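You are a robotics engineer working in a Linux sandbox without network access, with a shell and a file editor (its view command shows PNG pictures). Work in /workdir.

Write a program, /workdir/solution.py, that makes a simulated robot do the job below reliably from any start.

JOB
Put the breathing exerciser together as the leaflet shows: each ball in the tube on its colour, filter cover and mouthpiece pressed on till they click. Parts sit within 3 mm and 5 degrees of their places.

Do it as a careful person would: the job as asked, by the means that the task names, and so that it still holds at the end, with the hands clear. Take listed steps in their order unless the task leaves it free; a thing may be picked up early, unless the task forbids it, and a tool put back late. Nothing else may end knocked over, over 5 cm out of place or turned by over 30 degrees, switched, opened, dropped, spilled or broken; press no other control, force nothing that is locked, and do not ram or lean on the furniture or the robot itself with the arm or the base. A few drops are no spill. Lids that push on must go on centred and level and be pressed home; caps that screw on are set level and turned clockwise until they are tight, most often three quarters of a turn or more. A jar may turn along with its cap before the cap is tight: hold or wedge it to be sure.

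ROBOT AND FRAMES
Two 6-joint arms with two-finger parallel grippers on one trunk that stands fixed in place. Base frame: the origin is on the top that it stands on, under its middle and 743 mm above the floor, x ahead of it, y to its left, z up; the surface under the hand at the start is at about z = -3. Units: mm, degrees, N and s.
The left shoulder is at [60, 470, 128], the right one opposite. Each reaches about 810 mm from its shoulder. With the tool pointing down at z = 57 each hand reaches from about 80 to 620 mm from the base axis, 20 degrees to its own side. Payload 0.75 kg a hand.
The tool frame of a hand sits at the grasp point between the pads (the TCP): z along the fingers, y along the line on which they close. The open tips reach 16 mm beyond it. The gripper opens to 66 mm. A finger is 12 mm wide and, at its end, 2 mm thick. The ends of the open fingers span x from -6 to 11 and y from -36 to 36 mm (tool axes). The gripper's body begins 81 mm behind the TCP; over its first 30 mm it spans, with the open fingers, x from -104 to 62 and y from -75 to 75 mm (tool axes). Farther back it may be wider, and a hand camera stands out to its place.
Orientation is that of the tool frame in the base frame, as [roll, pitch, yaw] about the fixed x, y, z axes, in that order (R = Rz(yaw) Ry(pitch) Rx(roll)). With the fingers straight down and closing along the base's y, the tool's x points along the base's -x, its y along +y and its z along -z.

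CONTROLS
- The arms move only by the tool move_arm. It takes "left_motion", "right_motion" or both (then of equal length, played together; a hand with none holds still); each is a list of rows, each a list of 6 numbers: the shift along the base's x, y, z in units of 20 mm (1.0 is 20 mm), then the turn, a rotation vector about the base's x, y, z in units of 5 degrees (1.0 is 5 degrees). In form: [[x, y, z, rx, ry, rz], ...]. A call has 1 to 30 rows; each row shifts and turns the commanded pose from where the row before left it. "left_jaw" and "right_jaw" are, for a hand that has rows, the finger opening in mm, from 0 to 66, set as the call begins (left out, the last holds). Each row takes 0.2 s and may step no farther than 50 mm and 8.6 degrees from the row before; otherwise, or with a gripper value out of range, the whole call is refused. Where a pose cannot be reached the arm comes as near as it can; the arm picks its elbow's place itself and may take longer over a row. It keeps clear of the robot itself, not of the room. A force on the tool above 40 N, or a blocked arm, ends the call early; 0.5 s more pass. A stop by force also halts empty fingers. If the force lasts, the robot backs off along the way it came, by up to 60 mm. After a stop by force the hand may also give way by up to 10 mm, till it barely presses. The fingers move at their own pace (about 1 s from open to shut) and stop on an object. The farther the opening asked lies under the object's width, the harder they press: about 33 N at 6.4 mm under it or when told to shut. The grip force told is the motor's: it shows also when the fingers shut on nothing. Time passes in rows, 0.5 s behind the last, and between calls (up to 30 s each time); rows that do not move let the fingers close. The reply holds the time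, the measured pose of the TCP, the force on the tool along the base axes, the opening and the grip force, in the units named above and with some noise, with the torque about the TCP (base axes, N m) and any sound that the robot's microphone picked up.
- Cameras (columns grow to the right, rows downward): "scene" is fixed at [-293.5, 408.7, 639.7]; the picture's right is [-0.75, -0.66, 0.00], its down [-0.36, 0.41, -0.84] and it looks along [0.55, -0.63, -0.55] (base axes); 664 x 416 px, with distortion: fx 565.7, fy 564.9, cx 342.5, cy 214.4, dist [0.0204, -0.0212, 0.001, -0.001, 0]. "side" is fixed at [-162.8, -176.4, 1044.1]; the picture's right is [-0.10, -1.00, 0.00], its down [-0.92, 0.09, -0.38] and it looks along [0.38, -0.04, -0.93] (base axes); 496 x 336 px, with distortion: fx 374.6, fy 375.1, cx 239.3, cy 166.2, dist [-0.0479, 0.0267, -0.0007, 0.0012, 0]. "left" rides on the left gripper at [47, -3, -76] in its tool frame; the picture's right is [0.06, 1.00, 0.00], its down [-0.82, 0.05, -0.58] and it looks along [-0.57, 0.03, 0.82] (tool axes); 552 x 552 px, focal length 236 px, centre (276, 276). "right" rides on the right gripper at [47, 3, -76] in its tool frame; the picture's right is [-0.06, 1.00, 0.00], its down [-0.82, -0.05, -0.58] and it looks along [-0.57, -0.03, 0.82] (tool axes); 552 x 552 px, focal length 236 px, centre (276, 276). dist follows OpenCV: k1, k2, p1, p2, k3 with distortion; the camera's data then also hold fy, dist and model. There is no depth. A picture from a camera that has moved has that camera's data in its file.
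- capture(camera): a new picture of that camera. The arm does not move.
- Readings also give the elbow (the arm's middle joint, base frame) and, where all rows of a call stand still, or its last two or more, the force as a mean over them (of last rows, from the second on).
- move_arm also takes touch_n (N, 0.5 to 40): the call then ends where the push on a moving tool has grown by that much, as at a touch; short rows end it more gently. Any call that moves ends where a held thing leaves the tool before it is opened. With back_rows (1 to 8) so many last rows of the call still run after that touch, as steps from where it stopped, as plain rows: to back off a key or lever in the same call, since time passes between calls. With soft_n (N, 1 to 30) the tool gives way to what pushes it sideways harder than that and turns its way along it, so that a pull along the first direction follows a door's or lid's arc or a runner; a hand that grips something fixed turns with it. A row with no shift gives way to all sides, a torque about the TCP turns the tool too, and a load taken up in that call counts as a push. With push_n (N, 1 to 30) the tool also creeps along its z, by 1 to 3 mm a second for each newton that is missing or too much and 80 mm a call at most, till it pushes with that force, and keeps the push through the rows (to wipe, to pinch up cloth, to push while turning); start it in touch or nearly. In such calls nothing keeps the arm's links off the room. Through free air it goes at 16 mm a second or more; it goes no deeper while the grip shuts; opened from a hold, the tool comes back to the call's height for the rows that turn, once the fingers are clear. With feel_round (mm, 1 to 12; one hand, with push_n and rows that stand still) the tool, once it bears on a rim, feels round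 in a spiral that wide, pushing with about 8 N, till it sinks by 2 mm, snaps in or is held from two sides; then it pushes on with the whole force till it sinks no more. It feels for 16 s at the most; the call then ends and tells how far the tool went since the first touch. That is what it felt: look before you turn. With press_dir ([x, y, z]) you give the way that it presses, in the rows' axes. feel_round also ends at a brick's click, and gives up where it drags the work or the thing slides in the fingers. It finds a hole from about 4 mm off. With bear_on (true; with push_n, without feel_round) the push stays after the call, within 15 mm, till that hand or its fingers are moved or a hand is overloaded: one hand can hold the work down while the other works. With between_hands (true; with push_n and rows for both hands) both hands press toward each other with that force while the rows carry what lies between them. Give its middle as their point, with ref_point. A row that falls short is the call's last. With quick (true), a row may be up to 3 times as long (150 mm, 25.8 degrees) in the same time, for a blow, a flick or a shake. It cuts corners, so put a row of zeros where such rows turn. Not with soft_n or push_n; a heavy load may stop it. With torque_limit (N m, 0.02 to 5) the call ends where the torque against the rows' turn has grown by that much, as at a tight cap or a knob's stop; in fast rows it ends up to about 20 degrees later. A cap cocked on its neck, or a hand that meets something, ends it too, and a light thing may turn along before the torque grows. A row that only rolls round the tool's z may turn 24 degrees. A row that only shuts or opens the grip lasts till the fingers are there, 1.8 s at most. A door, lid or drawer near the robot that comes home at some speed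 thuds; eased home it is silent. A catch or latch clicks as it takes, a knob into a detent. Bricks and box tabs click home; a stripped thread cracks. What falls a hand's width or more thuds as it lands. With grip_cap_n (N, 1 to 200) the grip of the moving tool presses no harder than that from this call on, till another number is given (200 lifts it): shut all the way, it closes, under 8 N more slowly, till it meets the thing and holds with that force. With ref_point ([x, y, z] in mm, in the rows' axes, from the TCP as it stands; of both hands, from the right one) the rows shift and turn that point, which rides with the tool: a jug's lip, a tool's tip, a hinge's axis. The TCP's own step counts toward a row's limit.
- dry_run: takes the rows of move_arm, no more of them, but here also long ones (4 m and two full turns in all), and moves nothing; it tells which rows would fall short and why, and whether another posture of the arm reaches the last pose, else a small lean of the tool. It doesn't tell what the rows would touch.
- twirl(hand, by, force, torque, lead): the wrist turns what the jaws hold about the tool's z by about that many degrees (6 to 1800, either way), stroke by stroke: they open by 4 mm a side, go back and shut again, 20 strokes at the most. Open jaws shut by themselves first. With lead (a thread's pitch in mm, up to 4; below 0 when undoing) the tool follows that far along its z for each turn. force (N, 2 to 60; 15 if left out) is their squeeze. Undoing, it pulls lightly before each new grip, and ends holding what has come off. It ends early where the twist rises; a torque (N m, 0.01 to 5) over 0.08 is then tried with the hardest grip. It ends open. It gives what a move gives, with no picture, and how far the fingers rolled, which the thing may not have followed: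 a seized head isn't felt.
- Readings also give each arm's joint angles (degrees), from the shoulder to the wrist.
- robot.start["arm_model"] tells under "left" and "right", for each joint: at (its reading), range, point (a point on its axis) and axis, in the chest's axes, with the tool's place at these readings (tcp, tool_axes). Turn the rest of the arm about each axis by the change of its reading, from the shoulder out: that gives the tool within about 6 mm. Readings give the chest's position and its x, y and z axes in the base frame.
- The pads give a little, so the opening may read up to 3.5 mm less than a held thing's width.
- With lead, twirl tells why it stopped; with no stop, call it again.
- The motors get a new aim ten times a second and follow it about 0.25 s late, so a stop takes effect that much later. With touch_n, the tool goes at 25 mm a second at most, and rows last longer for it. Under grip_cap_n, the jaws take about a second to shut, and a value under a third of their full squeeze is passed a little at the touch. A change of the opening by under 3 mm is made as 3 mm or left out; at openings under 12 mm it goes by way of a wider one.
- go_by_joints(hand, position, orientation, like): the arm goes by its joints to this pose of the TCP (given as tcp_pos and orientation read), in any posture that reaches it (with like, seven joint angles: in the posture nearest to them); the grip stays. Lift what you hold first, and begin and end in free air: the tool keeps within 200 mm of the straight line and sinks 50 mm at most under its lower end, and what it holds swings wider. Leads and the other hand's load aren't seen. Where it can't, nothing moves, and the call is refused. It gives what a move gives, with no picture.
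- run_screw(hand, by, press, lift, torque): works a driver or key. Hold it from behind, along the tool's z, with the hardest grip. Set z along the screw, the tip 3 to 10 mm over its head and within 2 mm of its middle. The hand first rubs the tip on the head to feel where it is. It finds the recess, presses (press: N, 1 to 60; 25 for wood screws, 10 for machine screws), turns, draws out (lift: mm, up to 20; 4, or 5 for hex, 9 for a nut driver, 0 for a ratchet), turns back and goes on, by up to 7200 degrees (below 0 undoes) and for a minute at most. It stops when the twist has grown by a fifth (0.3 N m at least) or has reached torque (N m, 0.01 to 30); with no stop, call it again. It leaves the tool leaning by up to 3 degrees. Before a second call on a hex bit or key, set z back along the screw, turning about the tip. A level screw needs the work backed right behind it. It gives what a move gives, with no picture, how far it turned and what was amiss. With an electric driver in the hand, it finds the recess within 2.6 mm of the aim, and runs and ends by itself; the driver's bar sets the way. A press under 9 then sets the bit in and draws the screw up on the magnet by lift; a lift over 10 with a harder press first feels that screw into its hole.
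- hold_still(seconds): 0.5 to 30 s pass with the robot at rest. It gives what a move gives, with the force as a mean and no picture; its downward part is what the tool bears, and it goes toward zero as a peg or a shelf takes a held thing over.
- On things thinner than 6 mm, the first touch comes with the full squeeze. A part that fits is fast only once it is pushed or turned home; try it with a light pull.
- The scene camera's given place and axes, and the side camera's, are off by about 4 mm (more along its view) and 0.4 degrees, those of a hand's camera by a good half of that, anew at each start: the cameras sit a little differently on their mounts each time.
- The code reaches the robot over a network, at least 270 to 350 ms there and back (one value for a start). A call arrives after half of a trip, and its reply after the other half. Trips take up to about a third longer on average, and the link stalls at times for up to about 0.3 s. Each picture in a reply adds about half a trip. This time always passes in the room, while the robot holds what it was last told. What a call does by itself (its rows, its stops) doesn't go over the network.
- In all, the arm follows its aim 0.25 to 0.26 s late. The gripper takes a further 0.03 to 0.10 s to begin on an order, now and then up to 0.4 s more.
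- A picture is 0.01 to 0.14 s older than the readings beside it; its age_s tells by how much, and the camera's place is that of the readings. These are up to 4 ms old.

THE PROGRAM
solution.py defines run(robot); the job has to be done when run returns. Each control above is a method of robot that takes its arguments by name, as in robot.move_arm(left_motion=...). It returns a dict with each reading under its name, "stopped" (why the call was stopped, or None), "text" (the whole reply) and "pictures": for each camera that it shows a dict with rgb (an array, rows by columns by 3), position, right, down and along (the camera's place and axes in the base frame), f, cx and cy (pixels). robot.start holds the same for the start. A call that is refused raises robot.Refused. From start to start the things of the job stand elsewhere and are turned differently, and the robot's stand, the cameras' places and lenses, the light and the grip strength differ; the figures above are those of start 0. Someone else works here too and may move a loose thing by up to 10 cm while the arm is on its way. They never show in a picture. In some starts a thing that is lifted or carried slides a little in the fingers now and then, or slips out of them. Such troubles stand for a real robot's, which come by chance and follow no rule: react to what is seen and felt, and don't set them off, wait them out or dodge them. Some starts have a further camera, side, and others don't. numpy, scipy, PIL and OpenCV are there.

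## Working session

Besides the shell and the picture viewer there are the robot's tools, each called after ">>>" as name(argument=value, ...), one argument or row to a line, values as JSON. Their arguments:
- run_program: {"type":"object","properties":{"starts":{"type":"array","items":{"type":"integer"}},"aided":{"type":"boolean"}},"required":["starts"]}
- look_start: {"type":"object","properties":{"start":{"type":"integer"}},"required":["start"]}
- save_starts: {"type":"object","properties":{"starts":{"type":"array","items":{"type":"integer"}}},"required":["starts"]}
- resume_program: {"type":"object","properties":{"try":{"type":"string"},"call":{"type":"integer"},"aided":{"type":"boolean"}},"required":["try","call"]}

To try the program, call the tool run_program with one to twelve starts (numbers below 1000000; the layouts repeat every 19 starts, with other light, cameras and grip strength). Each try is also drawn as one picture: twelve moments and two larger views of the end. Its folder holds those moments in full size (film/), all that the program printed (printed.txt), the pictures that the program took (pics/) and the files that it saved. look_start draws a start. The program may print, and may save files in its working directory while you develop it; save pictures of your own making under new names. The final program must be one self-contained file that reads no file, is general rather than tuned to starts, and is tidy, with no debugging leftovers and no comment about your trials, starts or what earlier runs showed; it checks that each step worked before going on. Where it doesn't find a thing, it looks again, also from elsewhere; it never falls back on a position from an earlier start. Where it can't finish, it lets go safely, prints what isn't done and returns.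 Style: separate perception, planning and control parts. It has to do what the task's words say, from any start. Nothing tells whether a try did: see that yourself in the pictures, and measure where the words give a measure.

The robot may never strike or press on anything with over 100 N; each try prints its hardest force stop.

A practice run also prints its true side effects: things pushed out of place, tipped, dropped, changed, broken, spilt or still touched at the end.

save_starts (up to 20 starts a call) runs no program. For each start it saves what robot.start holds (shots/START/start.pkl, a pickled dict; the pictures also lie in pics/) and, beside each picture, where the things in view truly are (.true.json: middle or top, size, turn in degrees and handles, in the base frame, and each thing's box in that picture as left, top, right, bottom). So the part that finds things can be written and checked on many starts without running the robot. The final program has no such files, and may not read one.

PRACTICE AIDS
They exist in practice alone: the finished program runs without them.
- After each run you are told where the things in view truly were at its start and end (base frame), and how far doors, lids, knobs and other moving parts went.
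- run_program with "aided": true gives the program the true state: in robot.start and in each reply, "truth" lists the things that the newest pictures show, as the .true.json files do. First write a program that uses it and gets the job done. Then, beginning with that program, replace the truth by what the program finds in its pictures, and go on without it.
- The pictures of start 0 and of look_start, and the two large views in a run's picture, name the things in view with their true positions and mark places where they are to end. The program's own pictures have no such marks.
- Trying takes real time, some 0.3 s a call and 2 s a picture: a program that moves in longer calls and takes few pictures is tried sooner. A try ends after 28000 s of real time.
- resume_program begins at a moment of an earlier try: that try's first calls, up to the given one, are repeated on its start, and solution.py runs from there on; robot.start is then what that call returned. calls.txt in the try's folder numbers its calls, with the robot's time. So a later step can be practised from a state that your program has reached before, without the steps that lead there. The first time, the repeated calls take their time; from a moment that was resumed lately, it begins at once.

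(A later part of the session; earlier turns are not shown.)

```bash
cd /workdir; cat src/k_*.py; cat exp/dev.py
```

```text
# ======================================================================================
# The job
# ======================================================================================

# Where the right hand looks round from, and mirrored the left: x, y, z, then in degrees the
# tool's yaw, its lean and the heading of that lean. A hand waits at the first while idle.
SURVEY = [(260, -470, 300, 0, 0, 0), (250, -400, 170, 100, 20, -20),
          (330, -540, 300, 70, 20, -90), (480, -470, 300, 130, 20, 10),
          (480, -330, 300, -40, 20, 90), (440, -170, 300, 20, 25, 30),
          (320, -280, 400, 60, 35, 50), (330, -150, 300, 120, 30, -10),
          (220, -170, 300, -10, 20, 130), (240, -60, 170, 20, 15, 100),
          (220, -230, 180, 70, 0, 0)]
# Where a part is aimed, from its seat as seen, in one try after another.
AIM_OFFSETS = ((0, 0), (0, 0), (0, 0), (1.4, 0), (-0.7, 1.2), (-0.7, -1.2),
               (-2, 0), (1, 1.7), (1, -1.7))


def survey_poses(hand):
    side = 1 if hand == "right" else -1
    x, y, z, yaw, lean, heading = (np.array(SURVEY) * [1, side, 1, side * DEG, DEG, side * DEG]).T
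    return (shift(x, y, z) @ turn(Z, heading) @ turn(Y, -lean) @ turn(Z, yaw - heading)
            @ turn(Y, np.pi))


class Job:
    def __init__(self, robot):
        self.arms = {hand: Arm(robot, hand) for hand in HANDS}
        self.models = {hand: arm.model for hand, arm in self.arms.items()}
        self.working, self.transfer, self.clicked = self.arms["left"], None, []
        self.world = World()

    # ---- Looking

    def survey(self):
        """Looks over the table with both hands, calibrates them and finds everything."""
        tours = {hand: self.models[hand].joints(survey_poses(hand)) for hand in HANDS}
        for hand, arm in self.arms.items():
            drawn_in = np.r_[arm.joints[0], tours[hand][0, 1:]]
            arm.swing_through(drawn_in, tours[hand][0])
        views = []
        for hand in HANDS[::-1]:
            arm = self.arms[hand]
            for joints in np.roll(tours[hand], -1, 0):
                with suppress(Setback):
                    arm.swing_through(joints)
                views.append(arm.look())
            locate_mount(views[-len(SURVEY):])
        self.understand(views)

    def understand(self, views):
        self.world.find_fixtures(views, Calibration(views, self.models).solve())
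        self.world.find_missing(views, slack=5, askew=False)
        move = self.world.level()
        for model in self.models.values():
            model.move_by(move)
        for view in views:
            view.locate()
        self.world.refresh(views)

    def look(self, arm):
        """Takes a view, and finds from it how a held part sits in the fingers."""
        view = arm.look()
        self.world.carried = arm.held and arm.held.shape
        if arm.held:
            arm.held = part_in_fingers(arm.held, view, self.world.things())
        return view

    def look_from(self, arm, tools):
        """Views from those of the tool poses that the arm can get to."""
        views = []
        for tool in tools:
            with suppress(NoWay):
                self.travel(arm, tool)
                views.append(self.look(arm))
        return views

    def look_round(self, place):
        """Views of a place from several sides."""
        arm = self.working
        if not arm.held:
            arm = self.take_turn(min(HANDS, key=lambda hand: norm(SHOULDER[hand] - place)
                                     - 150 * (hand == arm.hand)))
        return self.look_from(arm, lookouts(arm.model, place, hand_spheres(arm.gap, arm.held),
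                                            self.world.things()))

    def look_everywhere(self):
        return [view for hand in HANDS
                for view in self.look_from(self.take_turn(hand), survey_poses(hand))]

    def locate(self, thing, views, reach):
        if not self.world.track(thing, views, reach):
            raise Setback(f"the {thing.shape.name} isn't where it was")

    def ball_shows(self, seat):
        """Whether a look down its tube shows a ball; None if neither hand can look there."""
        ball = self.world.in_seat(seat)
        for arm in sorted(self.arms.values(), key=lambda arm: arm is not self.working):
            tool = bore_lookout(arm.model, arm.tool, arm.gap, ball, self.world.things())
            if tool is not None:
                for view in self.look_from(self.take_turn(arm.hand), [tool]):
                    return shows_ball(ball, view)
        return None

    # ---- Moving

    def travel(self, arm, tool):
        goal = arm.model.joints(tool)
        plan = joint_margin(goal) > -9 * DEG and plan_path(
            arm.model, arm.joints, goal, hand_spheres(arm.gap, arm.held), self.world.things())
        if not plan:
            raise NoWay("there is no free way")
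        path, rooms = plan
        arm.follow(path, np.clip(1.1 * ndimage.minimum_filter1d(rooms, 7), 12, 40))

    def park(self, arm):
        waiting = survey_poses(arm.hand)[0]
        if norm(arm.tool[:3, 3] - waiting[:3, 3]) > 60:
            self.travel(arm, waiting)

    def take_turn(self, hand):
        """The arm of that hand, once the other one is out of its way."""
        if self.working is not self.arms[hand]:
            self.park(self.working)
            self.working = self.arms[hand]
        return self.working

    # ---- Handling parts

    def pick(self, arm, transfer):
        part, hold = transfer.part, transfer.held.hold
        self.travel(arm, transfer.pick @ shift(z=-STAND_OFF))
        arm.set_gap(hold.opening)
        self.locate(part, [self.look(arm)], 10)
        arm.go_straight(aligned(transfer.pick, transfer.held, part) @ shift(z=-32))
        self.locate(part, [self.look(arm)], 4)
        grasp = off_ground(aligned(transfer.pick, transfer.held, part), hold.opening,
                           ground_under(part, self.world.things(but=part)))
        arm.home_in(grasp, (PAD_X, 0, TIP_Z), grasp[:3, Z], 1.0)
        arm.set_gap(hold.width - 9)
        arm.held = transfer.held
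        if not arm.grips:
            self.let_go(arm, hold)
            raise Setback(f"the fingers missed the {part.shape.name}")
        self.world.loose.remove(part)
        arm.go_straight(shift(z=LIFT) @ arm.tool, pace=8)
        self.look(arm)

    def let_go(self, arm, hold):
        arm.held = None
        arm.set_gap(np.clip(arm.gap + 8, hold.opening, 66))
        arm.go_straight(arm.tool @ shift(z=-STAND_OFF), pace=10)

    def set_down(self, arm, transfer):
        def above(height):
            return shift(z=height) @ aligned(transfer.place, arm.held, transfer.target)

        self.travel(arm, above(LIFT))
        self.look(arm)
        arm.home_in(above(2), arm.held.middle, -UP, 1.5)
        arm.sink(above(0), arm.held.middle, 5)
        arm.ease()
        self.world.loose.append(transfer.target)
        self.let_go(arm, arm.held.hold)

    def line_up(self, arm, tool, seat, offset):
        """Brings the held part to just above the mouth of its seat, if the base is still there."""
        def above(height):
            return shift(*offset, height + seat.depth) @ aligned(
                tool, arm.held, self.world.in_seat(seat, seat.drop))

        tools = base_lookouts(arm.model, arm.gap, arm.held, above(HOVER), self.world)
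        if not self.world.track(self.world.base, self.look_from(arm, tools), 6):
            return False
        if norm(arm.tool[:3, 3] - above(HOVER)[:3, 3]) > 12:
            self.travel(arm, above(HOVER))
        arm.go_straight(above(HOVER / 2), pace=8)
        self.look(arm)
        arm.home_in(above(1.5), arm.held.pose[:3, 3], -UP, 1.5 if seat.drop else 0.6)
        return True

    def insert(self, arm, seat, offset):
        """Lowers the held part into its seat, or lifts it again if it doesn't go in."""
        home, arm.clicked = self.world.in_seat(seat), False
        arm.sink(shift(*offset) @ aligned(arm.tool, arm.held, home), arm.held.pose[:3, 3], 7.5)
        for _ in range(5):
            if 2.5 < arm.height_over(home) < seat.depth - 3 and norm(arm.force) < 18:
                arm.press(home.middle, 3)
        arm.ease()
        self.look(arm)
        short = arm.height_over(home)
        if arm.clicked or short < (8 if seat.ledge else 3):
            return True
        arm.go_straight(shift(z=seat.depth + HOVER - short) @ arm.tool, pace=4)
        return False

    def click_on(self, arm, seat):
        """Presses the held part till it clicks. If the fingers slide, they go on to its ledge."""
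        home, arm.held = self.world.in_seat(seat), None
        over_ledge = self.world.in_seat(seat, seat.ledge + 5)
        arm.press_until_click(home.middle, 6)
        for _ in range(2):
            if not arm.clicked:
                arm.set_gap(HOLDS[seat.shape].opening)
                arm.go_straight(on_ledge(arm.tool, over_ledge), pace=4)
                arm.set_gap(0)
                arm.press_until_click(home.middle, 12)
        if arm.clicked:
            self.clicked.append(seat)

    def install(self, arm, transfer, seat):
        for offset in AIM_OFFSETS:
            if not self.line_up(arm, transfer.place, seat, offset):
                transfer = self.follow_base(arm, transfer, seat)
            elif seat.drop or self.insert(arm, seat, offset):
                break
        else:
            raise Setback(f"the {seat.name} doesn't go home")
        self.world.seated.append(seat)
        with suppress(Setback):
            self.click_on(arm, seat) if seat.ledge else arm.ease()
        self.let_go(arm, HOLDS[seat.shape])
        self.confirm(arm, seat)

    def follow_base(self, arm, transfer, seat):
        """Finds the base anew, and the way to bring the held part to it."""
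        self.world.refresh(self.look_round(self.world.base.middle))
        transfer = self.world.of_shape(BASE) and redirect(
            arm.model, transfer, [self.world.in_seat(seat, seat.drop)], seat.depth + HOVER,
            self.world.things())
        if not transfer:
            raise Setback("the base has gone out of this hand's reach")
        return transfer

    def confirm(self, arm, seat):
        """Checks by sight that a part that was let go sits in its seat."""
        world = self.world
        if seat.drop:
            if self.ball_shows(seat) is False:
                world.seated.remove(seat)
                raise Setback(f"the {seat.name} isn't in its tube")
            return
        views = [self.look(arm)]
        world.track(world.base, views, 4)
        if world.sits_home(seat, views):
            return
        views = self.look_round(world.in_seat(seat).middle)
        world.track(world.base, views, 10)
        if not (world.sits_home(seat, views) or seat in self.clicked):
            world.loose += filter(None, [world.seen_at(seat, views)])
            world.seated.remove(seat)
            raise Setback(f"the {seat.name} doesn't sit in its place")

    def put_aside(self, arm, transfer):
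        """Sets the held part down on free table, as it lay or upright."""
        part, things = transfer.part, self.world.things()
        places = resting_places(part.shape, free_spots(part.middle, things, 3),
                                part.shape.rests[:2] + [part.rest], things)
        places += [] if overlaps(part, things) else [part]
        aside = redirect(arm.model, transfer, places, LIFT, things)
        self.set_down(arm, aside or replace(transfer, target=part, place=transfer.pick))

    # ---- The course of the job

    def advance(self, seats):
        """Makes the easiest move toward filling one of the seats."""
        transfer, seat = plan_move(self.models, self.world, seats)
        if not transfer:
            self.seek(seats)
            return
        arm, self.transfer = self.take_turn(transfer.hand), transfer
        self.pick(arm, transfer)
        if seat:
            self.install(arm, transfer, seat)
        else:
            self.set_down(arm, transfer)
            if transfer.held.hold.tilt:
                self.world.loose.remove(transfer.target)
                self.recover()

    def seek(self, seats):
        """Looks for the missing parts: down the tubes for balls, or else all over the table."""
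        world = self.world
        filled = [seat for seat in seats if seat.drop and world.of_shape(BASE)
                  and not world.of_shape(seat.shape) and self.ball_shows(seat)]
        world.seated += filled
        if not filled:
            world.refresh(self.look_everywhere())

    def free_hand(self):
        """Sets down what the working hand holds, and lifts it clear."""
        arm = self.working
        for _ in range(3):
            with suppress(Setback):
                if arm.held:
                    self.put_aside(arm, self.transfer)
        with suppress(Setback):
            arm.held = None
            if arm.squeezes:
                arm.set_gap(min(arm.gap + 15, 66))
            self.travel(arm, shift(z=max(10, TUBE.height + 40 - arm.tool[Z, 3])) @ arm.tool)
            arm.set_gap(66)

    def recover(self):
        """Frees the working hand, and looks at what has become of the things there."""
        place = (self.working.tool @ shift(z=50))[:3, 3]
        self.free_hand()
        with suppress(Setback):
            self.world.refresh(self.look_round(place))

    def complete(self, step):
        """Works on one of the leaflet's steps, and tells whether it got done."""
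        for _ in range(6 + 2 * len(step)):
            seats = [seat for seat in step if seat not in self.world.seated]
            if not seats:
                break
            try:
                self.advance(seats)
            except Setback as setback:
                print(f"Looking again: {setback}.")
                self.recover()
        return set(step) <= set(self.world.seated)

    def assemble(self):
        self.survey()
        for step in STEPS:
            if not self.complete(step):
                break

    def shortfalls(self):
        for seat in itertools.chain(*STEPS):
            if seat not in self.world.seated:
                yield f"the {seat.name} isn't in its place"
            elif seat.ledge and seat not in self.clicked:
                yield f"the {seat.name} is pressed on, but no click was heard"

    def withdraw(self):
        if self.working.held or self.working.squeezes:
            self.free_hand()
        with suppress(Setback):
            self.park(self.working)


def run(robot):
    job = Job(robot)
    try:
        job.assemble()
    except Exception as trouble:
        print(f"Giving up: {trouble!r}.")
    job.withdraw()
    shortfalls = "; ".join(job.shortfalls())
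    print(f"Not done: {shortfalls}." if shortfalls else "The exerciser is put together.")


# ---------------- dev only
import pickle as _pk, time as _time, traceback as _tb
np.set_printoptions(suppress=True,linewidth=220,precision=1)
_L=None;_R=None
def _log(*a): print(f'[{len(_R.log)-1:3d} {_R.t:5.0f}]',*a,file=_L,flush=True)
class Rec:
    def __init__(s,robot): s.robot=robot;s.start=robot.start;s.Refused=robot.Refused;s.log=[('start',{},robot.start)];s.t=0;s.notes=[]
    def __getattr__(s,n):
        def f(**k):
            r=getattr(s.robot,n)(**k);s.t=r.get('t',s.t)
            q=dict(r);q['pictures']={c:{**p,'rgb':cv2.imencode('.png',p['rgb'])[1]} for c,p in r.get('pictures',{}).items()};s.log.append((n,k,q))
            if n!='capture':
                x=[l for l in r['text'].splitlines() if not l.startswith(('left','right','chest','t:'))]
                if r.get('stopped') or any(w in r['text'].lower() for w in('sound','heard','click','thud','micro')): _log('  TEXT',x)
            return r
        return f
def _wrap(owner,name,post):
    f=getattr(owner,name) if owner else globals()[name]
    def g(*a,**k):
        t=_time.process_time();n=len(_R.log)
        r=f(*a,**k);post(r,_time.process_time()-t,len(_R.log)-n,*a,**k);return r
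    setattr(owner,name,g) if owner else globals().__setitem__(name,g)
_D6=np.array([1,1,1,DEG,DEG,DEG])
def _tilt(T): return round(float(np.arccos(np.clip(-T[2,2],-1,1))/DEG))
def _home(r,t,n,arm,goal,point,d,tol): _log('  home_in',n,step_between(goal@shift(*point),arm.tool@shift(*point))/_D6)
_wrap(Arm,'home_in',_home)
def _sink(r,t,n,arm,*a): _log('    sink/press',np.round(a[-1],1),(arm.tool@arm.held.pose)[:3,3] if arm.held else arm.tool[:3,3],'F',arm.force,'gap',arm.gap)
_wrap(Arm,'press',_sink)
_wrap(Arm,'set_gap',lambda r,t,n,arm,g,**k:_log('  gap',g,arm.gap,arm.reply[arm.hand+'_grasp_force']))
_wrap(Job,'travel',lambda r,t,n,j,arm,T,*a:_log('  travel',arm.hand,T[:3,3],'err',step_between(T,arm.tool)/_D6,f'{t:.1f}s'))
_wrap(World,'refresh',lambda r,t,n,w,*a,**k:_log('refresh',f'{t:.1f}s',*[f'{x.shape.name}{x.middle}t{180-_tilt(x.pose)}' for x in w.loose]))
_wrap(Job,'insert',lambda r,t,n,j,arm,seat,o:_log('  PUSH',seat.name,r,f'short {arm.height_over(j.world.in_seat(seat)):.1f}',((arm.tool@arm.held.pose)[:2,3]-j.world.in_seat(seat).pose[:2,3]),n))
import sys as _sys
_inch0=Arm.inch
def _inch(arm,*a):
    r=_inch0(arm,*a)
    if _sys._getframe(1).f_code.co_name=='sink': _sink(0,0,0,arm,0)
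    return r
Arm.inch=_inch
_wrap(World,'sits_home',lambda r,t,n,w,seat,v:_log('  HOME',seat.name,r))
_wrap(None,'shows_ball',lambda r,t,n,b,v:_log('  BALL',r,np.bincount(v.labels_at(b.middle+grid(np.linspace(-5,5,7),np.linspace(-5,5,7),[5])))))
_fit0=fit
def fit(thing,views,spread,reach,others=(),frame=None):
    r=_fit0(thing,views,spread,reach,others,frame)
    if len(views)<=2 and not (frame is not None and reach==12 and norm(r[0].pose[:3,3]-_R.notes[-1]['p1'][:3,3])<.5):
        _log('  fit',thing.shape.name,'held' if frame is not None else '',r[0].middle,'d',r[0].middle-thing.middle,step_between(thing.pose,r[0].pose)[3:]/DEG,f'{r[1]:.2f}')
        _R.notes.append(dict(shape=thing.shape.name,seated=[x.name for x in _R.job.world.seated],p0=thing.pose.copy(),p1=r[0].pose.copy(),views=[v.index for v in views],spread=spread,reach=reach,others=[(o.shape.name,o.pose.copy()) for o in others],frame=frame,sup=r[1]))
    return r
def _look(r,t,n,arm): r.index=len(_R.log)-1
_wrap(Arm,'look',_look)
_pick0=Job.pick
def _pick(j,arm,tr):
    _log('PICK',tr.part.shape.name,tr.hand,f'cost {tr.cost:.1f}',tr.part.middle,'->',tr.target.middle,'tilt',_tilt(tr.pick),_tilt(tr.place),'held',tr.held.pose[:3,3]);return _pick0(j,arm,tr)
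Job.pick=_pick
def _sb(s,*a): Exception.__init__(s,*a);_log('SETBACK',*a)
Setback.__init__=_sb
_init0=Job.__init__
def _init(j,robot): _R.job=j;_init0(j,robot)
Job.__init__=_init
_asm0=Job.assemble
def _asm(j):
    try: _asm0(j)
    except Exception: _log(_tb.format_exc());raise
Job.assemble=_asm
_run0=run
def run(robot):
    global _L,_R
    _L=open('dev.txt','w');_R=Rec(robot)
    try: _run0(_R)
    except Exception: print(_tb.format_exc()[-700:]);_log(_tb.format_exc())
    finally:
        _pk.dump(_R.log,open('log.pkl','wb'));_pk.dump(({h:m.errors for h,m in _R.job.models.items()},_R.notes),open('cal2.pkl','wb'));_log('END cpu',_time.process_time())
```

```bash
cd /workdir; cat src/i_*.py
```

```text
# ======================================================================================
# Planning
# ======================================================================================

PAD_X, TIP_Z = 3.7, 16.0
STAND_OFF, LIFT, HOVER = 60.0, 28.0, 20.0
# The cost of a transfer from which a stopover on the table is considered.
AWKWARD = 7.0
# Cross sections of a finger: z, least and most x, least and most y, and the room it is given.
FINGER_SECTIONS = np.array([(16, -1.4, 8.8, 0, 2, 0.5), (-4, -7.8, 12.7, 1.5, 9.3, 2),
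                            (-46, -26, 28, 4, 26, 4), (-78, -22, 25, 5, 27, 5)])
# Spheres (x, y, z, radius) round the rest of the hand.
HAND_BODY = np.vstack([grid((-11, 11), (-58, -29, 0, 29, 58), (-95,), (23,)),
                       [(52, 0, -84, 21), (-55, 0, -116, 34), (-94, 0, -116, 36)],
                       grid((0,), (0,), (-135, -170, -205), (45,))])


@dataclass(eq=False)
class Hold:
    """How a shape is gripped: its width, the pads' heights on it, and the tips' lead on those.

    The heights, the offsets along its length and the tool's pitches hold for the shape as it
    rests at tilt degrees. The fingers open by play more than its width.
    """

    shape: Shape
    width: float
    heights: tuple
    lead: float
    pitches: tuple = tuple(range(-110, 111, 10))
    tilt: int = 0
    offsets: tuple = (0,)
    play: float = 15.0

    @property
    def opening(self):
        return self.width + self.play

    @cached_property
    def snug(self):
        """Its like for tight spots: shallower, opened less, and on a bar also off the middle."""
        return replace(self, lead=3, play=7, offsets=(0,) if self.shape.is_round else (0, -40, 40))

    @cached_property
    def grasps(self):
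        """Tool poses on the shape. Those in one row differ only by a symmetry of the shape."""
        spins = np.arange(0, 360, 15 if self.shape.is_round else 180) * DEG
        offset, height, pitch = grid(self.offsets, self.heights, self.pitches).T[:, :, None]
        poses = (inverse(self.shape.grounded(turn(X, self.tilt * DEG))) @ turn(Z, spins)
                 @ shift(offset, 0, height) @ turn(Y, np.pi + pitch * DEG)
                 @ shift(-PAD_X, 0, self.lead - TIP_Z))
        if self.shape in BALLS.values():
            return poses.reshape(1, -1, 4, 4)
        return poses.reshape(-1, 1, 4, 4) if self.tilt == 90 else poses


HOLDS = {hold.shape: hold for hold in (
    Hold(TUBE, 28, (85, 65, 45), 8), Hold(BRIDGE, 38, (18,), 6), Hold(FILTER, 24, (20.5,), 4),
    Hold(COVER, 40, (19,), 8), Hold(MOUTHPIECE, 24, (25, 36), 7, tuple(range(-140, 141, 10))),
    *(Hold(ball, 20, (10,), 5.5) for ball in BALLS.values()))}
# For a bridge on its side or back: the grip, and the lean from which it tips on to its feet.
TIP_OVERS = {90: (Hold(BRIDGE, 22, (32,), 8, (-20, 0, 20), tilt=90), turn(X, 42 * DEG)),
             180: (Hold(BRIDGE, 38, (11,), 4, (-40, -45, -50), tilt=180), turn(Y, 78 * DEG))}


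@dataclass(eq=False)
class Held(Thing):
    """A part between the fingers. Its pose is in the tool frame."""

    hold: Hold


def hand_spheres(gap, held=None):
    """Spheres (x, y, z, radius) in the tool frame that stand for the hand and what it holds."""
    spheres = [HAND_BODY]
    for z in (16, 10, 3, -5, -14, -24, -35, -46, -60, -76):
        x0, x1, y0, y1, room = (np.interp(-z, -FINGER_SECTIONS[:, 0], column)
                                for column in FINGER_SECTIONS[:, 1:].T)
        across = np.outer((-1, 1), gap / 2 + np.array([y0, y1])).ravel()
        spheres.append(grid(np.linspace(x0, x1, 2 + int((x1 - x0) / 18)), across, [z], [room]))
    if held:
        points = np.vstack([solid.edges(12)[:, 0] for solid in held.shape.solids])
        spheres.append(np.c_[apply(held.pose, points), np.ones(len(points))])
    return np.vstack(spheres)


def clearances(model, joints, spheres, things):
    """For each set of joints, the arm's room (up to 40 mm) to the table and to each thing."""
    frames = model.frames(joints)
    elbow, wrist = frames[:, 2, None, :3, 3], frames[:, 3, None, :3, 3]
    forearm = elbow + (wrist - elbow) * np.linspace(0, 0.85, 6)[:, None]
    points = np.concatenate([apply(frames[:, 6], spheres[:, :3]), forearm], 1)
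    radii = np.broadcast_to(np.r_[spheres[:, 3], np.full(6, 52.0)], points.shape[:2])
    rooms = np.full((len(joints), 1 + len(things)), 40.0)
    rooms[:, 0] = np.minimum((points[..., Z] - radii).min(1), 40)
    for k, thing in enumerate(things, start=1):
        away, size = points - thing.middle, norm(thing.shape.half_size)
        near = np.einsum("nmi,nmi->nm", away, away) < (size + 40 + radii) ** 2
        np.minimum.at(rooms[:, k], near.nonzero()[0], thing.distance(points[near]) - radii[near])
    return rooms


def stay_costs(model, tools, rise, spheres, things):
    """How awkward it is to work at each tool pose, to back off from it and to rise from it."""
    stack = np.stack([tools, tools @ shift(z=-15), tools @ shift(z=-STAND_OFF),
                      shift(z=rise / 2) @ tools, shift(z=rise) @ tools], 1)
    tilt = np.arccos(np.clip(-tools[:, Z, Z], -1, 1))
    joints = nominal_joints(model.hand, stack)
    good = ((joint_margin(joints).min(1) > -4 * DEG) & (tilt < 85 * DEG)).nonzero()[0]
    costs = np.full(len(tools), np.inf)
    if len(good):
        joints = model.joints(stack[good])
        margin = joint_margin(joints).min(1) / DEG
        fine = (margin > 0) & (np.ptp(joints, axis=1).max(1) < 45 * DEG)
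        good, joints, margin = good[fine], joints[fine], margin[fine]
        rooms = clearances(model, joints.reshape(-1, 6), spheres, things)
        rooms = rooms.reshape(len(good), stack.shape[1], 1 + len(things)).min(1)
        crowding = np.where(rooms > 0, 4 / (1 + abs(rooms)) - 4 / 41, np.inf).sum(1)
        twist = joints[:, 0, 3] ** 2 + joints[:, 0, 5] ** 2
        costs[good] = crowding + 4 / (3 + margin) + (tilt[good] / (60 * DEG)) ** 2 + 0.04 * twist
    return costs


def best_grasps(model, hold, thing, rise, things, rows=slice(None)):
    """For each row of grasps on a thing, the least cost and the tool pose that has it."""
    tools = thing.pose @ hold.grasps
    costs = np.full(tools.shape[:2], np.inf)
    costs[rows] = stay_costs(model, tools[rows].reshape(-1, 4, 4), rise,
                             hand_spheres(hold.opening), things).reshape(-1, tools.shape[1])
    return costs.min(1), tools[range(len(tools)), costs.argmin(1)]


@dataclass(eq=False)
class Transfer:
    """One hand takes the part at the tool pose pick and sets it on the target from place."""

    cost: float
    hand: str
    grasp_row: int
    part: Thing
    pick: np.ndarray
    held: Held
    target: Thing
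    place: np.ndarray


def cheapest(transfers):
    return min((transfer for transfer in transfers if transfer and np.isfinite(transfer.cost)),
               key=lambda transfer: transfer.cost, default=None)


def sight_costs(model, hold):
    """For each row of grasps, how badly the camera sees where the held part's foot is going."""
    shape, held = hold.shape, inverse(hold.grasps[:, 0])
    mouth = apply(inverse(model.mount) @ held, -HOVER * UP[None])[:, 0]
    out_of_sight = (abs(mouth[:, Y]) > 1.1 * mouth[:, Z]) & (shape not in BALLS.values())
    return 5.0 * out_of_sight + 7.0 * (shape is TUBE) * (held[:, Z, Z] > -np.cos(35 * DEG))


def plan_transfer(models, part, targets, rise, things, hold=None):
    """The best way to carry a part to each of the targets, or None where there is none."""
    shape, hold, options = part.shape, hold or HOLDS[part.shape], [[] for _ in targets]
    ends = [np.eye(4), shift(z=shape.height) @ turn(X, np.pi)][:1 + (shape in (TUBE, FILTER))]
    for model, end in itertools.product(models.values(), ends):
        source = Thing(shape, part.pose @ end)
        if source.pose[Z, Z] < -0.9 and len(ends) > 1:
            continue
        pick_costs, picks = best_grasps(model, hold, source, LIFT, things)
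        for target, transfers in zip(targets, options):
            costs, places = best_grasps(model, hold, target, rise, things, np.isfinite(pick_costs))
            costs += pick_costs + 0.3 * np.arange(len(costs)) / len(costs)
            costs += sight_costs(model, hold) * (target.lowest > BOARD_PLATE)
            k = costs.argmin()
            held = Held(shape, inverse(picks[k]) @ source.pose, hold)
            transfers.append(
                Transfer(costs[k], model.hand, k, part, picks[k], held, target, places[k]))
    return [cheapest(transfers) for transfers in options]


def redirect(model, transfer, targets, rise, things):
    """A transfer that has begun, led on to the best of other targets; None if it can't be."""
    options, row = [], transfer.grasp_row
    for target in targets:
        costs, places = best_grasps(model, transfer.held.hold, target, rise, things, [row])
        options.append(replace(transfer, cost=costs[row], target=target, place=places[row]))
    return cheapest(options)


def free_spots(near, things, count):
    """Places on the table, well apart, that have room round them and lie near a point."""
    spots = grid(np.arange(90, 420, 20), np.arange(-400, 341, 20), [10])
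    room = np.min([thing.distance(spots) for thing in things], 0)
    chosen = []
    for k in np.argsort(norm(spots - near) - 4 * np.minimum(room, 70)):
        if room[k] > 35 and len(chosen) < count and all(norm(spots[k] - s) > 70 for s in chosen):
            chosen.append(spots[k])
    return [shift(*spot[:2]) for spot in chosen]


def resting_places(shape, spots, rests, things, room=15):
    """The shape at each of the spots, in each attitude and at several turns, where it has room."""
    places = []
    for spot, rest in itertools.product(spots, rests):
        span = 360 if rest[Z, Z] < 0.9 else 1 if shape.is_round else 180
        places += [Thing(shape, spot @ turn(Z, yaw * DEG) @ rest) for yaw in range(0, span, 60)]
    return [place for place in places if has_room(place, things, room)]


def has_room(thing, others, room=15):
    points = apply(thing.pose, thing.shape.edges[::20, 0])
    return all(other.distance(points).min() > room for other in others)


def plan_stopover(models, part, target, rise, things):
    """The best first leg of a transfer by way of the table, for a new hand or a new grip."""
    spots = (free_spots(np.array([220.0, 0, 0]), things, 4) + free_spots(part.middle, things, 2))
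    stops = resting_places(part.shape, spots, [np.eye(4)], things)
    firsts = [leg for leg in plan_transfer(models, part, stops, LIFT, things) if leg]
    if not firsts:
        stops = resting_places(part.shape, spots[::2], part.shape.rests[:2], things)
        firsts = [leg for leg in plan_transfer(models, part, stops, LIFT, things) if leg]
    for leg in firsts:
        leg.cost += 100 * (1 - leg.target.pose[Z, Z])
    firsts = sorted(firsts, key=lambda leg: leg.cost)[:8]
    for leg in firsts:
        second = plan_transfer(models, leg.target, [target], rise, things)[0]
        leg.cost += second.cost if second else 50 + norm(leg.target.middle - target.middle)
    return cheapest(firsts)


def is_overturned(part):
    return part.shape is BRIDGE and part.pose[Z, Z] < 0.7


def plan_tip_over(models, bridge, things):
    """A transfer at whose end an overturned bridge tips on to its feet."""
    hold, lean = TIP_OVERS[180 if bridge.pose[Z, Z] < -0.7 else 90]
    spots = free_spots(bridge.middle, things, 4) + free_spots(np.array([300.0, -200, 0]), things, 4)
    stops = [stop for stop in resting_places(BRIDGE, spots, [BRIDGE.grounded(lean)], things)
             if has_room(tipped(stop), things)]
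    return cheapest(plan_transfer(models, bridge, stops, LIFT, things, hold))


def tipped(thing):
    """A leaning thing, once it has tipped upright about its lowest edge."""
    edges = apply(thing.pose, thing.shape.edges[:, 0])
    hinge = make_pose(position=edges[edges[:, Z].argmin()])
    fall = np.r_[0, 0, 0, swing(thing.pose[:3, Z], UP)]
    return Thing(thing.shape, nudge(hinge, fall) @ inverse(hinge) @ thing.pose)


def plan_clearing(models, world, wanted):
    """A transfer to a free spot that makes room round one of the wanted things, or None."""
    for snug, part in itertools.product((False, True), world.loose):
        others = world.things(but=part)
        if part.shape in HOLDS and not has_room(part, others if part in wanted else wanted, 25):
            hold = HOLDS[part.shape].snug if snug else HOLDS[part.shape]
            spots = free_spots(part.middle, others, 4)
            stops = resting_places(part.shape, spots, [part.rest], others, room=30)
            if best := cheapest(plan_transfer(models, part, stops, LIFT, others, hold)):
                return best
    return None


def plan_move(models, world, seats):
    """The easiest transfer toward filling one of the seats, and the seat if it ends in one."""
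    def task(seat, part):
        return world.in_seat(seat, seat.drop), seat.depth + HOVER, world.things(but=part)

    pairs = [(seat, part) for seat in seats for part in world.of_shape(seat.shape)]
    if not pairs or not world.of_shape(BASE):
        return None, None
    moves = {}
    for seat, part in pairs:
        target, rise, others = task(seat, part)
        if is_overturned(part):
            moves[plan_tip_over(models, part, others)] = None
        else:
            moves[plan_transfer(models, part, [target], rise, others)[0]] = seat
    for seat, part in pairs:
        best = cheapest(moves)
        if (not best or best.cost > AWKWARD and seat is pairs[0][0]) and not is_overturned(part):
            moves[plan_stopover(models, part, *task(seat, part))] = None
    best = cheapest(moves) or plan_clearing(
        models, world, [part for _, part in pairs] + [world.in_seat(seat) for seat in seats])
    return best, moves.get(best)


def aligned(tool, held, target):
    """The tool pose, turned as little as can be, at which what it holds lies on the target."""
    carried = tool @ held.pose
    if held.shape in BALLS.values():
        spin = np.zeros(3)
    elif held.shape.is_round:
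        axis = target.pose[:3, Z]
        either_end = held.shape in (TUBE, FILTER) and carried[:3, Z] @ axis < 0
        spin = swing(carried[:3, Z], -axis if either_end else axis)
    else:
        either_way = target.pose @ turn(Z, np.array([0, np.pi]))
        spin = min(step_between(carried, either_way)[:, 3:], key=norm)
    tool = nudge(tool, np.r_[0, 0, 0, spin])
    return shift(*(target.middle - Thing(held.shape, tool @ held.pose).middle)) @ tool


def off_ground(tool, gap, ground):
    """The tool pose, raised as far as it takes to keep the fingertips clear of the ground."""
    tips = apply(tool, grid((PAD_X - 5, PAD_X + 5), (-gap / 2, gap / 2), [TIP_Z]))
    return shift(z=max(ground + 3 - tips[:, Z].min(), 0)) @ tool


def on_ledge(tool, part):
    """The tool pose, shifted so that the fingertips' lower corners are at the part's foot."""
    corners = apply(tool, np.array([(PAD_X - 5, 0, TIP_Z), (PAD_X + 5, 0, TIP_Z)]))
    pads = apply(tool, np.array([(PAD_X, 0, TIP_Z - 5)]))[0]
    return shift(*(part.pose[:3, 3] - [*pads[:2], corners[:, Z].min()])) @ tool


def shown_share(model, tool, gap, points, others):
    """The share of the points that the hand's camera would see from a tool pose."""
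    camera = tool @ model.mount
    local = apply(inverse(camera), points)
    shown = (abs(local[:, :2]) < 1.05 * local[:, Z:]).all(1)
    shown &= unhidden(points, camera[:3, 3], others)
    slopes = local[:, :2] / np.maximum(local[:, Z:], 1)
    for outline in finger_outlines(model, gap):
        shown &= [cv2.pointPolygonTest(outline, slope, False) < 0 for slope in slopes]
    return shown.mean()


def within_reach(model, tools, spheres, things, room):
    """Those of the tool poses that the arm reaches with that much room."""
    joints = model.joints(tools)
    good = joint_margin(joints) > 0
    good[good] = clearances(model, joints[good], spheres, things).min(1) > room
    return tools[good]


def base_lookouts(model, gap, held, hover, world):
    """Tool poses from which the base shows past the held part: hover, or one to either side."""
    offsets = (grid(np.arange(-90, 91, 45), np.arange(-125, 126, 25))
               @ [np.cross(hover[:3, Y], UP), hover[:3, Y] * [1, 1, 0]])
    tools = make_pose(position=offsets + 0.1 * norm(offsets)[:, None] * UP) @ hover
    tools = within_reach(model, tools, hand_spheres(gap, held), world.things(), 10)
    points = apply(world.base.pose, grid(np.linspace(-105, 105, 8), (-40, 8, 40), (PLATE,)))

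    def worth(tool):
        others = world.things(but=world.base) + [Thing(held.shape, tool @ held.pose)]
        return (min(shown_share(model, tool, gap, points, others), 0.45)
                - 0.0015 * norm(tool[:3, 3] - hover[:3, 3]))

    if worth(hover) > 0.3:
        return [hover]
    sideways = (tools[:, :3, 3] - hover[:3, 3]) @ hover[:3, Y]
    sides = tools[sideways < -9], tools[sideways > 9]
    best = [max(side, key=worth) for side in sides if len(side)]
    return [tool for tool in best if worth(tool) > 0.05] or [max([hover, *tools], key=worth)]


def bore_lookout(model, tool, gap, ball, things):
    """A tool pose like the given one from which the camera looks straight down on a ball."""
    pitch, yaw, height = grid(np.arange(-30, 31, 10) * DEG, np.arange(-180, 180, 45) * DEG,
                              (200, 230, 260)).T
    tools = turn(Z, yaw) @ tool @ turn(Y, pitch)
    eyes = ball.middle + height[:, None] * UP
    tools = make_pose(position=eyes - (tools @ model.mount)[:, :3, 3]) @ tools
    return min((other for other in within_reach(model, tools, hand_spheres(gap), things, 12)
                if shown_share(model, other, gap, ball.middle[None], [])),
               key=lambda other: norm(step_between(tool, other)[3:]), default=None)


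def lookouts(model, place, spheres, things, count=5):
    """Tool poses, well apart, from which a place and its surroundings show."""
    x, y, z, yaw = grid(np.arange(-240, 241, 80), np.arange(-240, 241, 80), (270, 340, 400),
                        np.arange(0, 360, 45) * DEG).T
    place = place * [1, 1, 0]
    eyes = place + np.c_[x, y, z]
    heading, lean = np.arctan2(-y, -x), np.arctan2(np.hypot(x, y), z)
    tools = (make_pose(position=eyes) @ turn(Z, heading) @ turn(Y, -lean) @ turn(Z, yaw - heading)
             @ turn(Y, np.pi + 8 * DEG) @ shift(*-model.mount[:3, 3]))
    tools = within_reach(model, tools[tools[:, X, 3] > 60], spheres, things, 30)
    joints, chosen = model.joints(tools), []
    strain = 40 * (abs(joints[:, 3]) + abs(joints[:, 5])) + 0.3 * norm(tools[:, :2, 3] - place[:2])
    apart = np.full(len(tools), 200.0)
    for _ in range(min(count, len(tools))):
        chosen.append(tools[np.argmax(apart - strain)])
        apart = np.minimum(apart, norm(tools[:, :2, 3] - chosen[-1][:2, 3]))
    return chosen


def joint_line(start, end):
    span = abs((end - start) * [1, 1, 1, 0.5, 0.5, 0.3]).max()
    return np.linspace(start, end, 2 + int(span / DEG))


def ways_out(model, joints):
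    """Higher and more drawn-in postures near the given one."""
    offsets = np.vstack([grid((0,), (0,), (20, 50, 90, 130)),
                         grid((-70, 0, 70), (-70, 0, 70), (25, 100, 200)),
                         grid((-150, 0, 150), (-150, 0, 150), (110,))])
    raised = model.joints(make_pose(position=offsets) @ model.tool(joints))
    swung = joints - np.outer((15, 30, 50), [0, DEG, 0, 0, 0, 0])
    ways = np.vstack([raised, swung, np.r_[joints[0], -25 * DEG, 95 * DEG, joints[3:]]])
    return ways[joint_margin(ways) > -3 * DEG]


def plan_path(model, start, goal, spheres, things):
    """Joint positions from start to goal that keep off everything, and the room at each.

    Away from its ends, the path prefers to pass higher than any loose thing reaches.
    """
    def marks(joints):
        return apply(model.tool(joints), np.array([(0, 0, 30), (-100, 0, -110), (0, 0, -200)]))

    ends = np.array([start, goal])
    end_rooms = clearances(model, ends, spheres, things)[:, None]
    if end_rooms[1].min() < -1:
        return None
    nodes = np.vstack([ways_out(model, start), ways_out(model, goal)])
    nodes = np.vstack([ends, nodes[clearances(model, nodes, spheres, things).min(1) > 6]])
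    costs = norm(marks(nodes[:, None]) - marks(nodes[None])).mean(-1) + 30

    @cache
    def leg(i, j):
        line = joint_line(nodes[i], nodes[j])
        rooms, away = clearances(model, line, spheres, things), marks(line) - marks(ends[:, None])
        widening = 0.1 * norm(away).mean(-1)[..., None]
        wanted = (end_rooms - 0.2 * abs(end_rooms) - 2 + widening).min(0)
        low = (apply(model.tool(line), spheres[:, :3])[..., Z].min(1)
               < np.minimum(norm(away[:, :, 0, :2]).min(0), TUBE.height + 10))
        strain = low.mean() + np.maximum(np.minimum(wanted, 24) - rooms, 0).max() ** 2 / 50
        return line, rooms.min(1), strain if (rooms > np.minimum(wanted, 5)).all() else 1e6

    factors, checked = np.full(costs.shape, 1.3), np.zeros(costs.shape, bool)
    for _ in range(400):
        totals, next_node = dijkstra((costs * factors).T, indices=1, return_predecessors=True)
        route = [(0, next_node[0])]
        while route[-1][1] != 1:
            route.append((route[-1][1], next_node[route[-1][1]]))
        if totals[0] > 1e6:
            break
        if all(checked[pair] for pair in route):
            return [np.concatenate([leg(*pair)[k] for pair in route]) for k in (0, 1)]
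        for pair in route:
            factors[pair], checked[pair] = 1 + leg(*pair)[2], True
        factors[~checked] += 0.02
    return None
```

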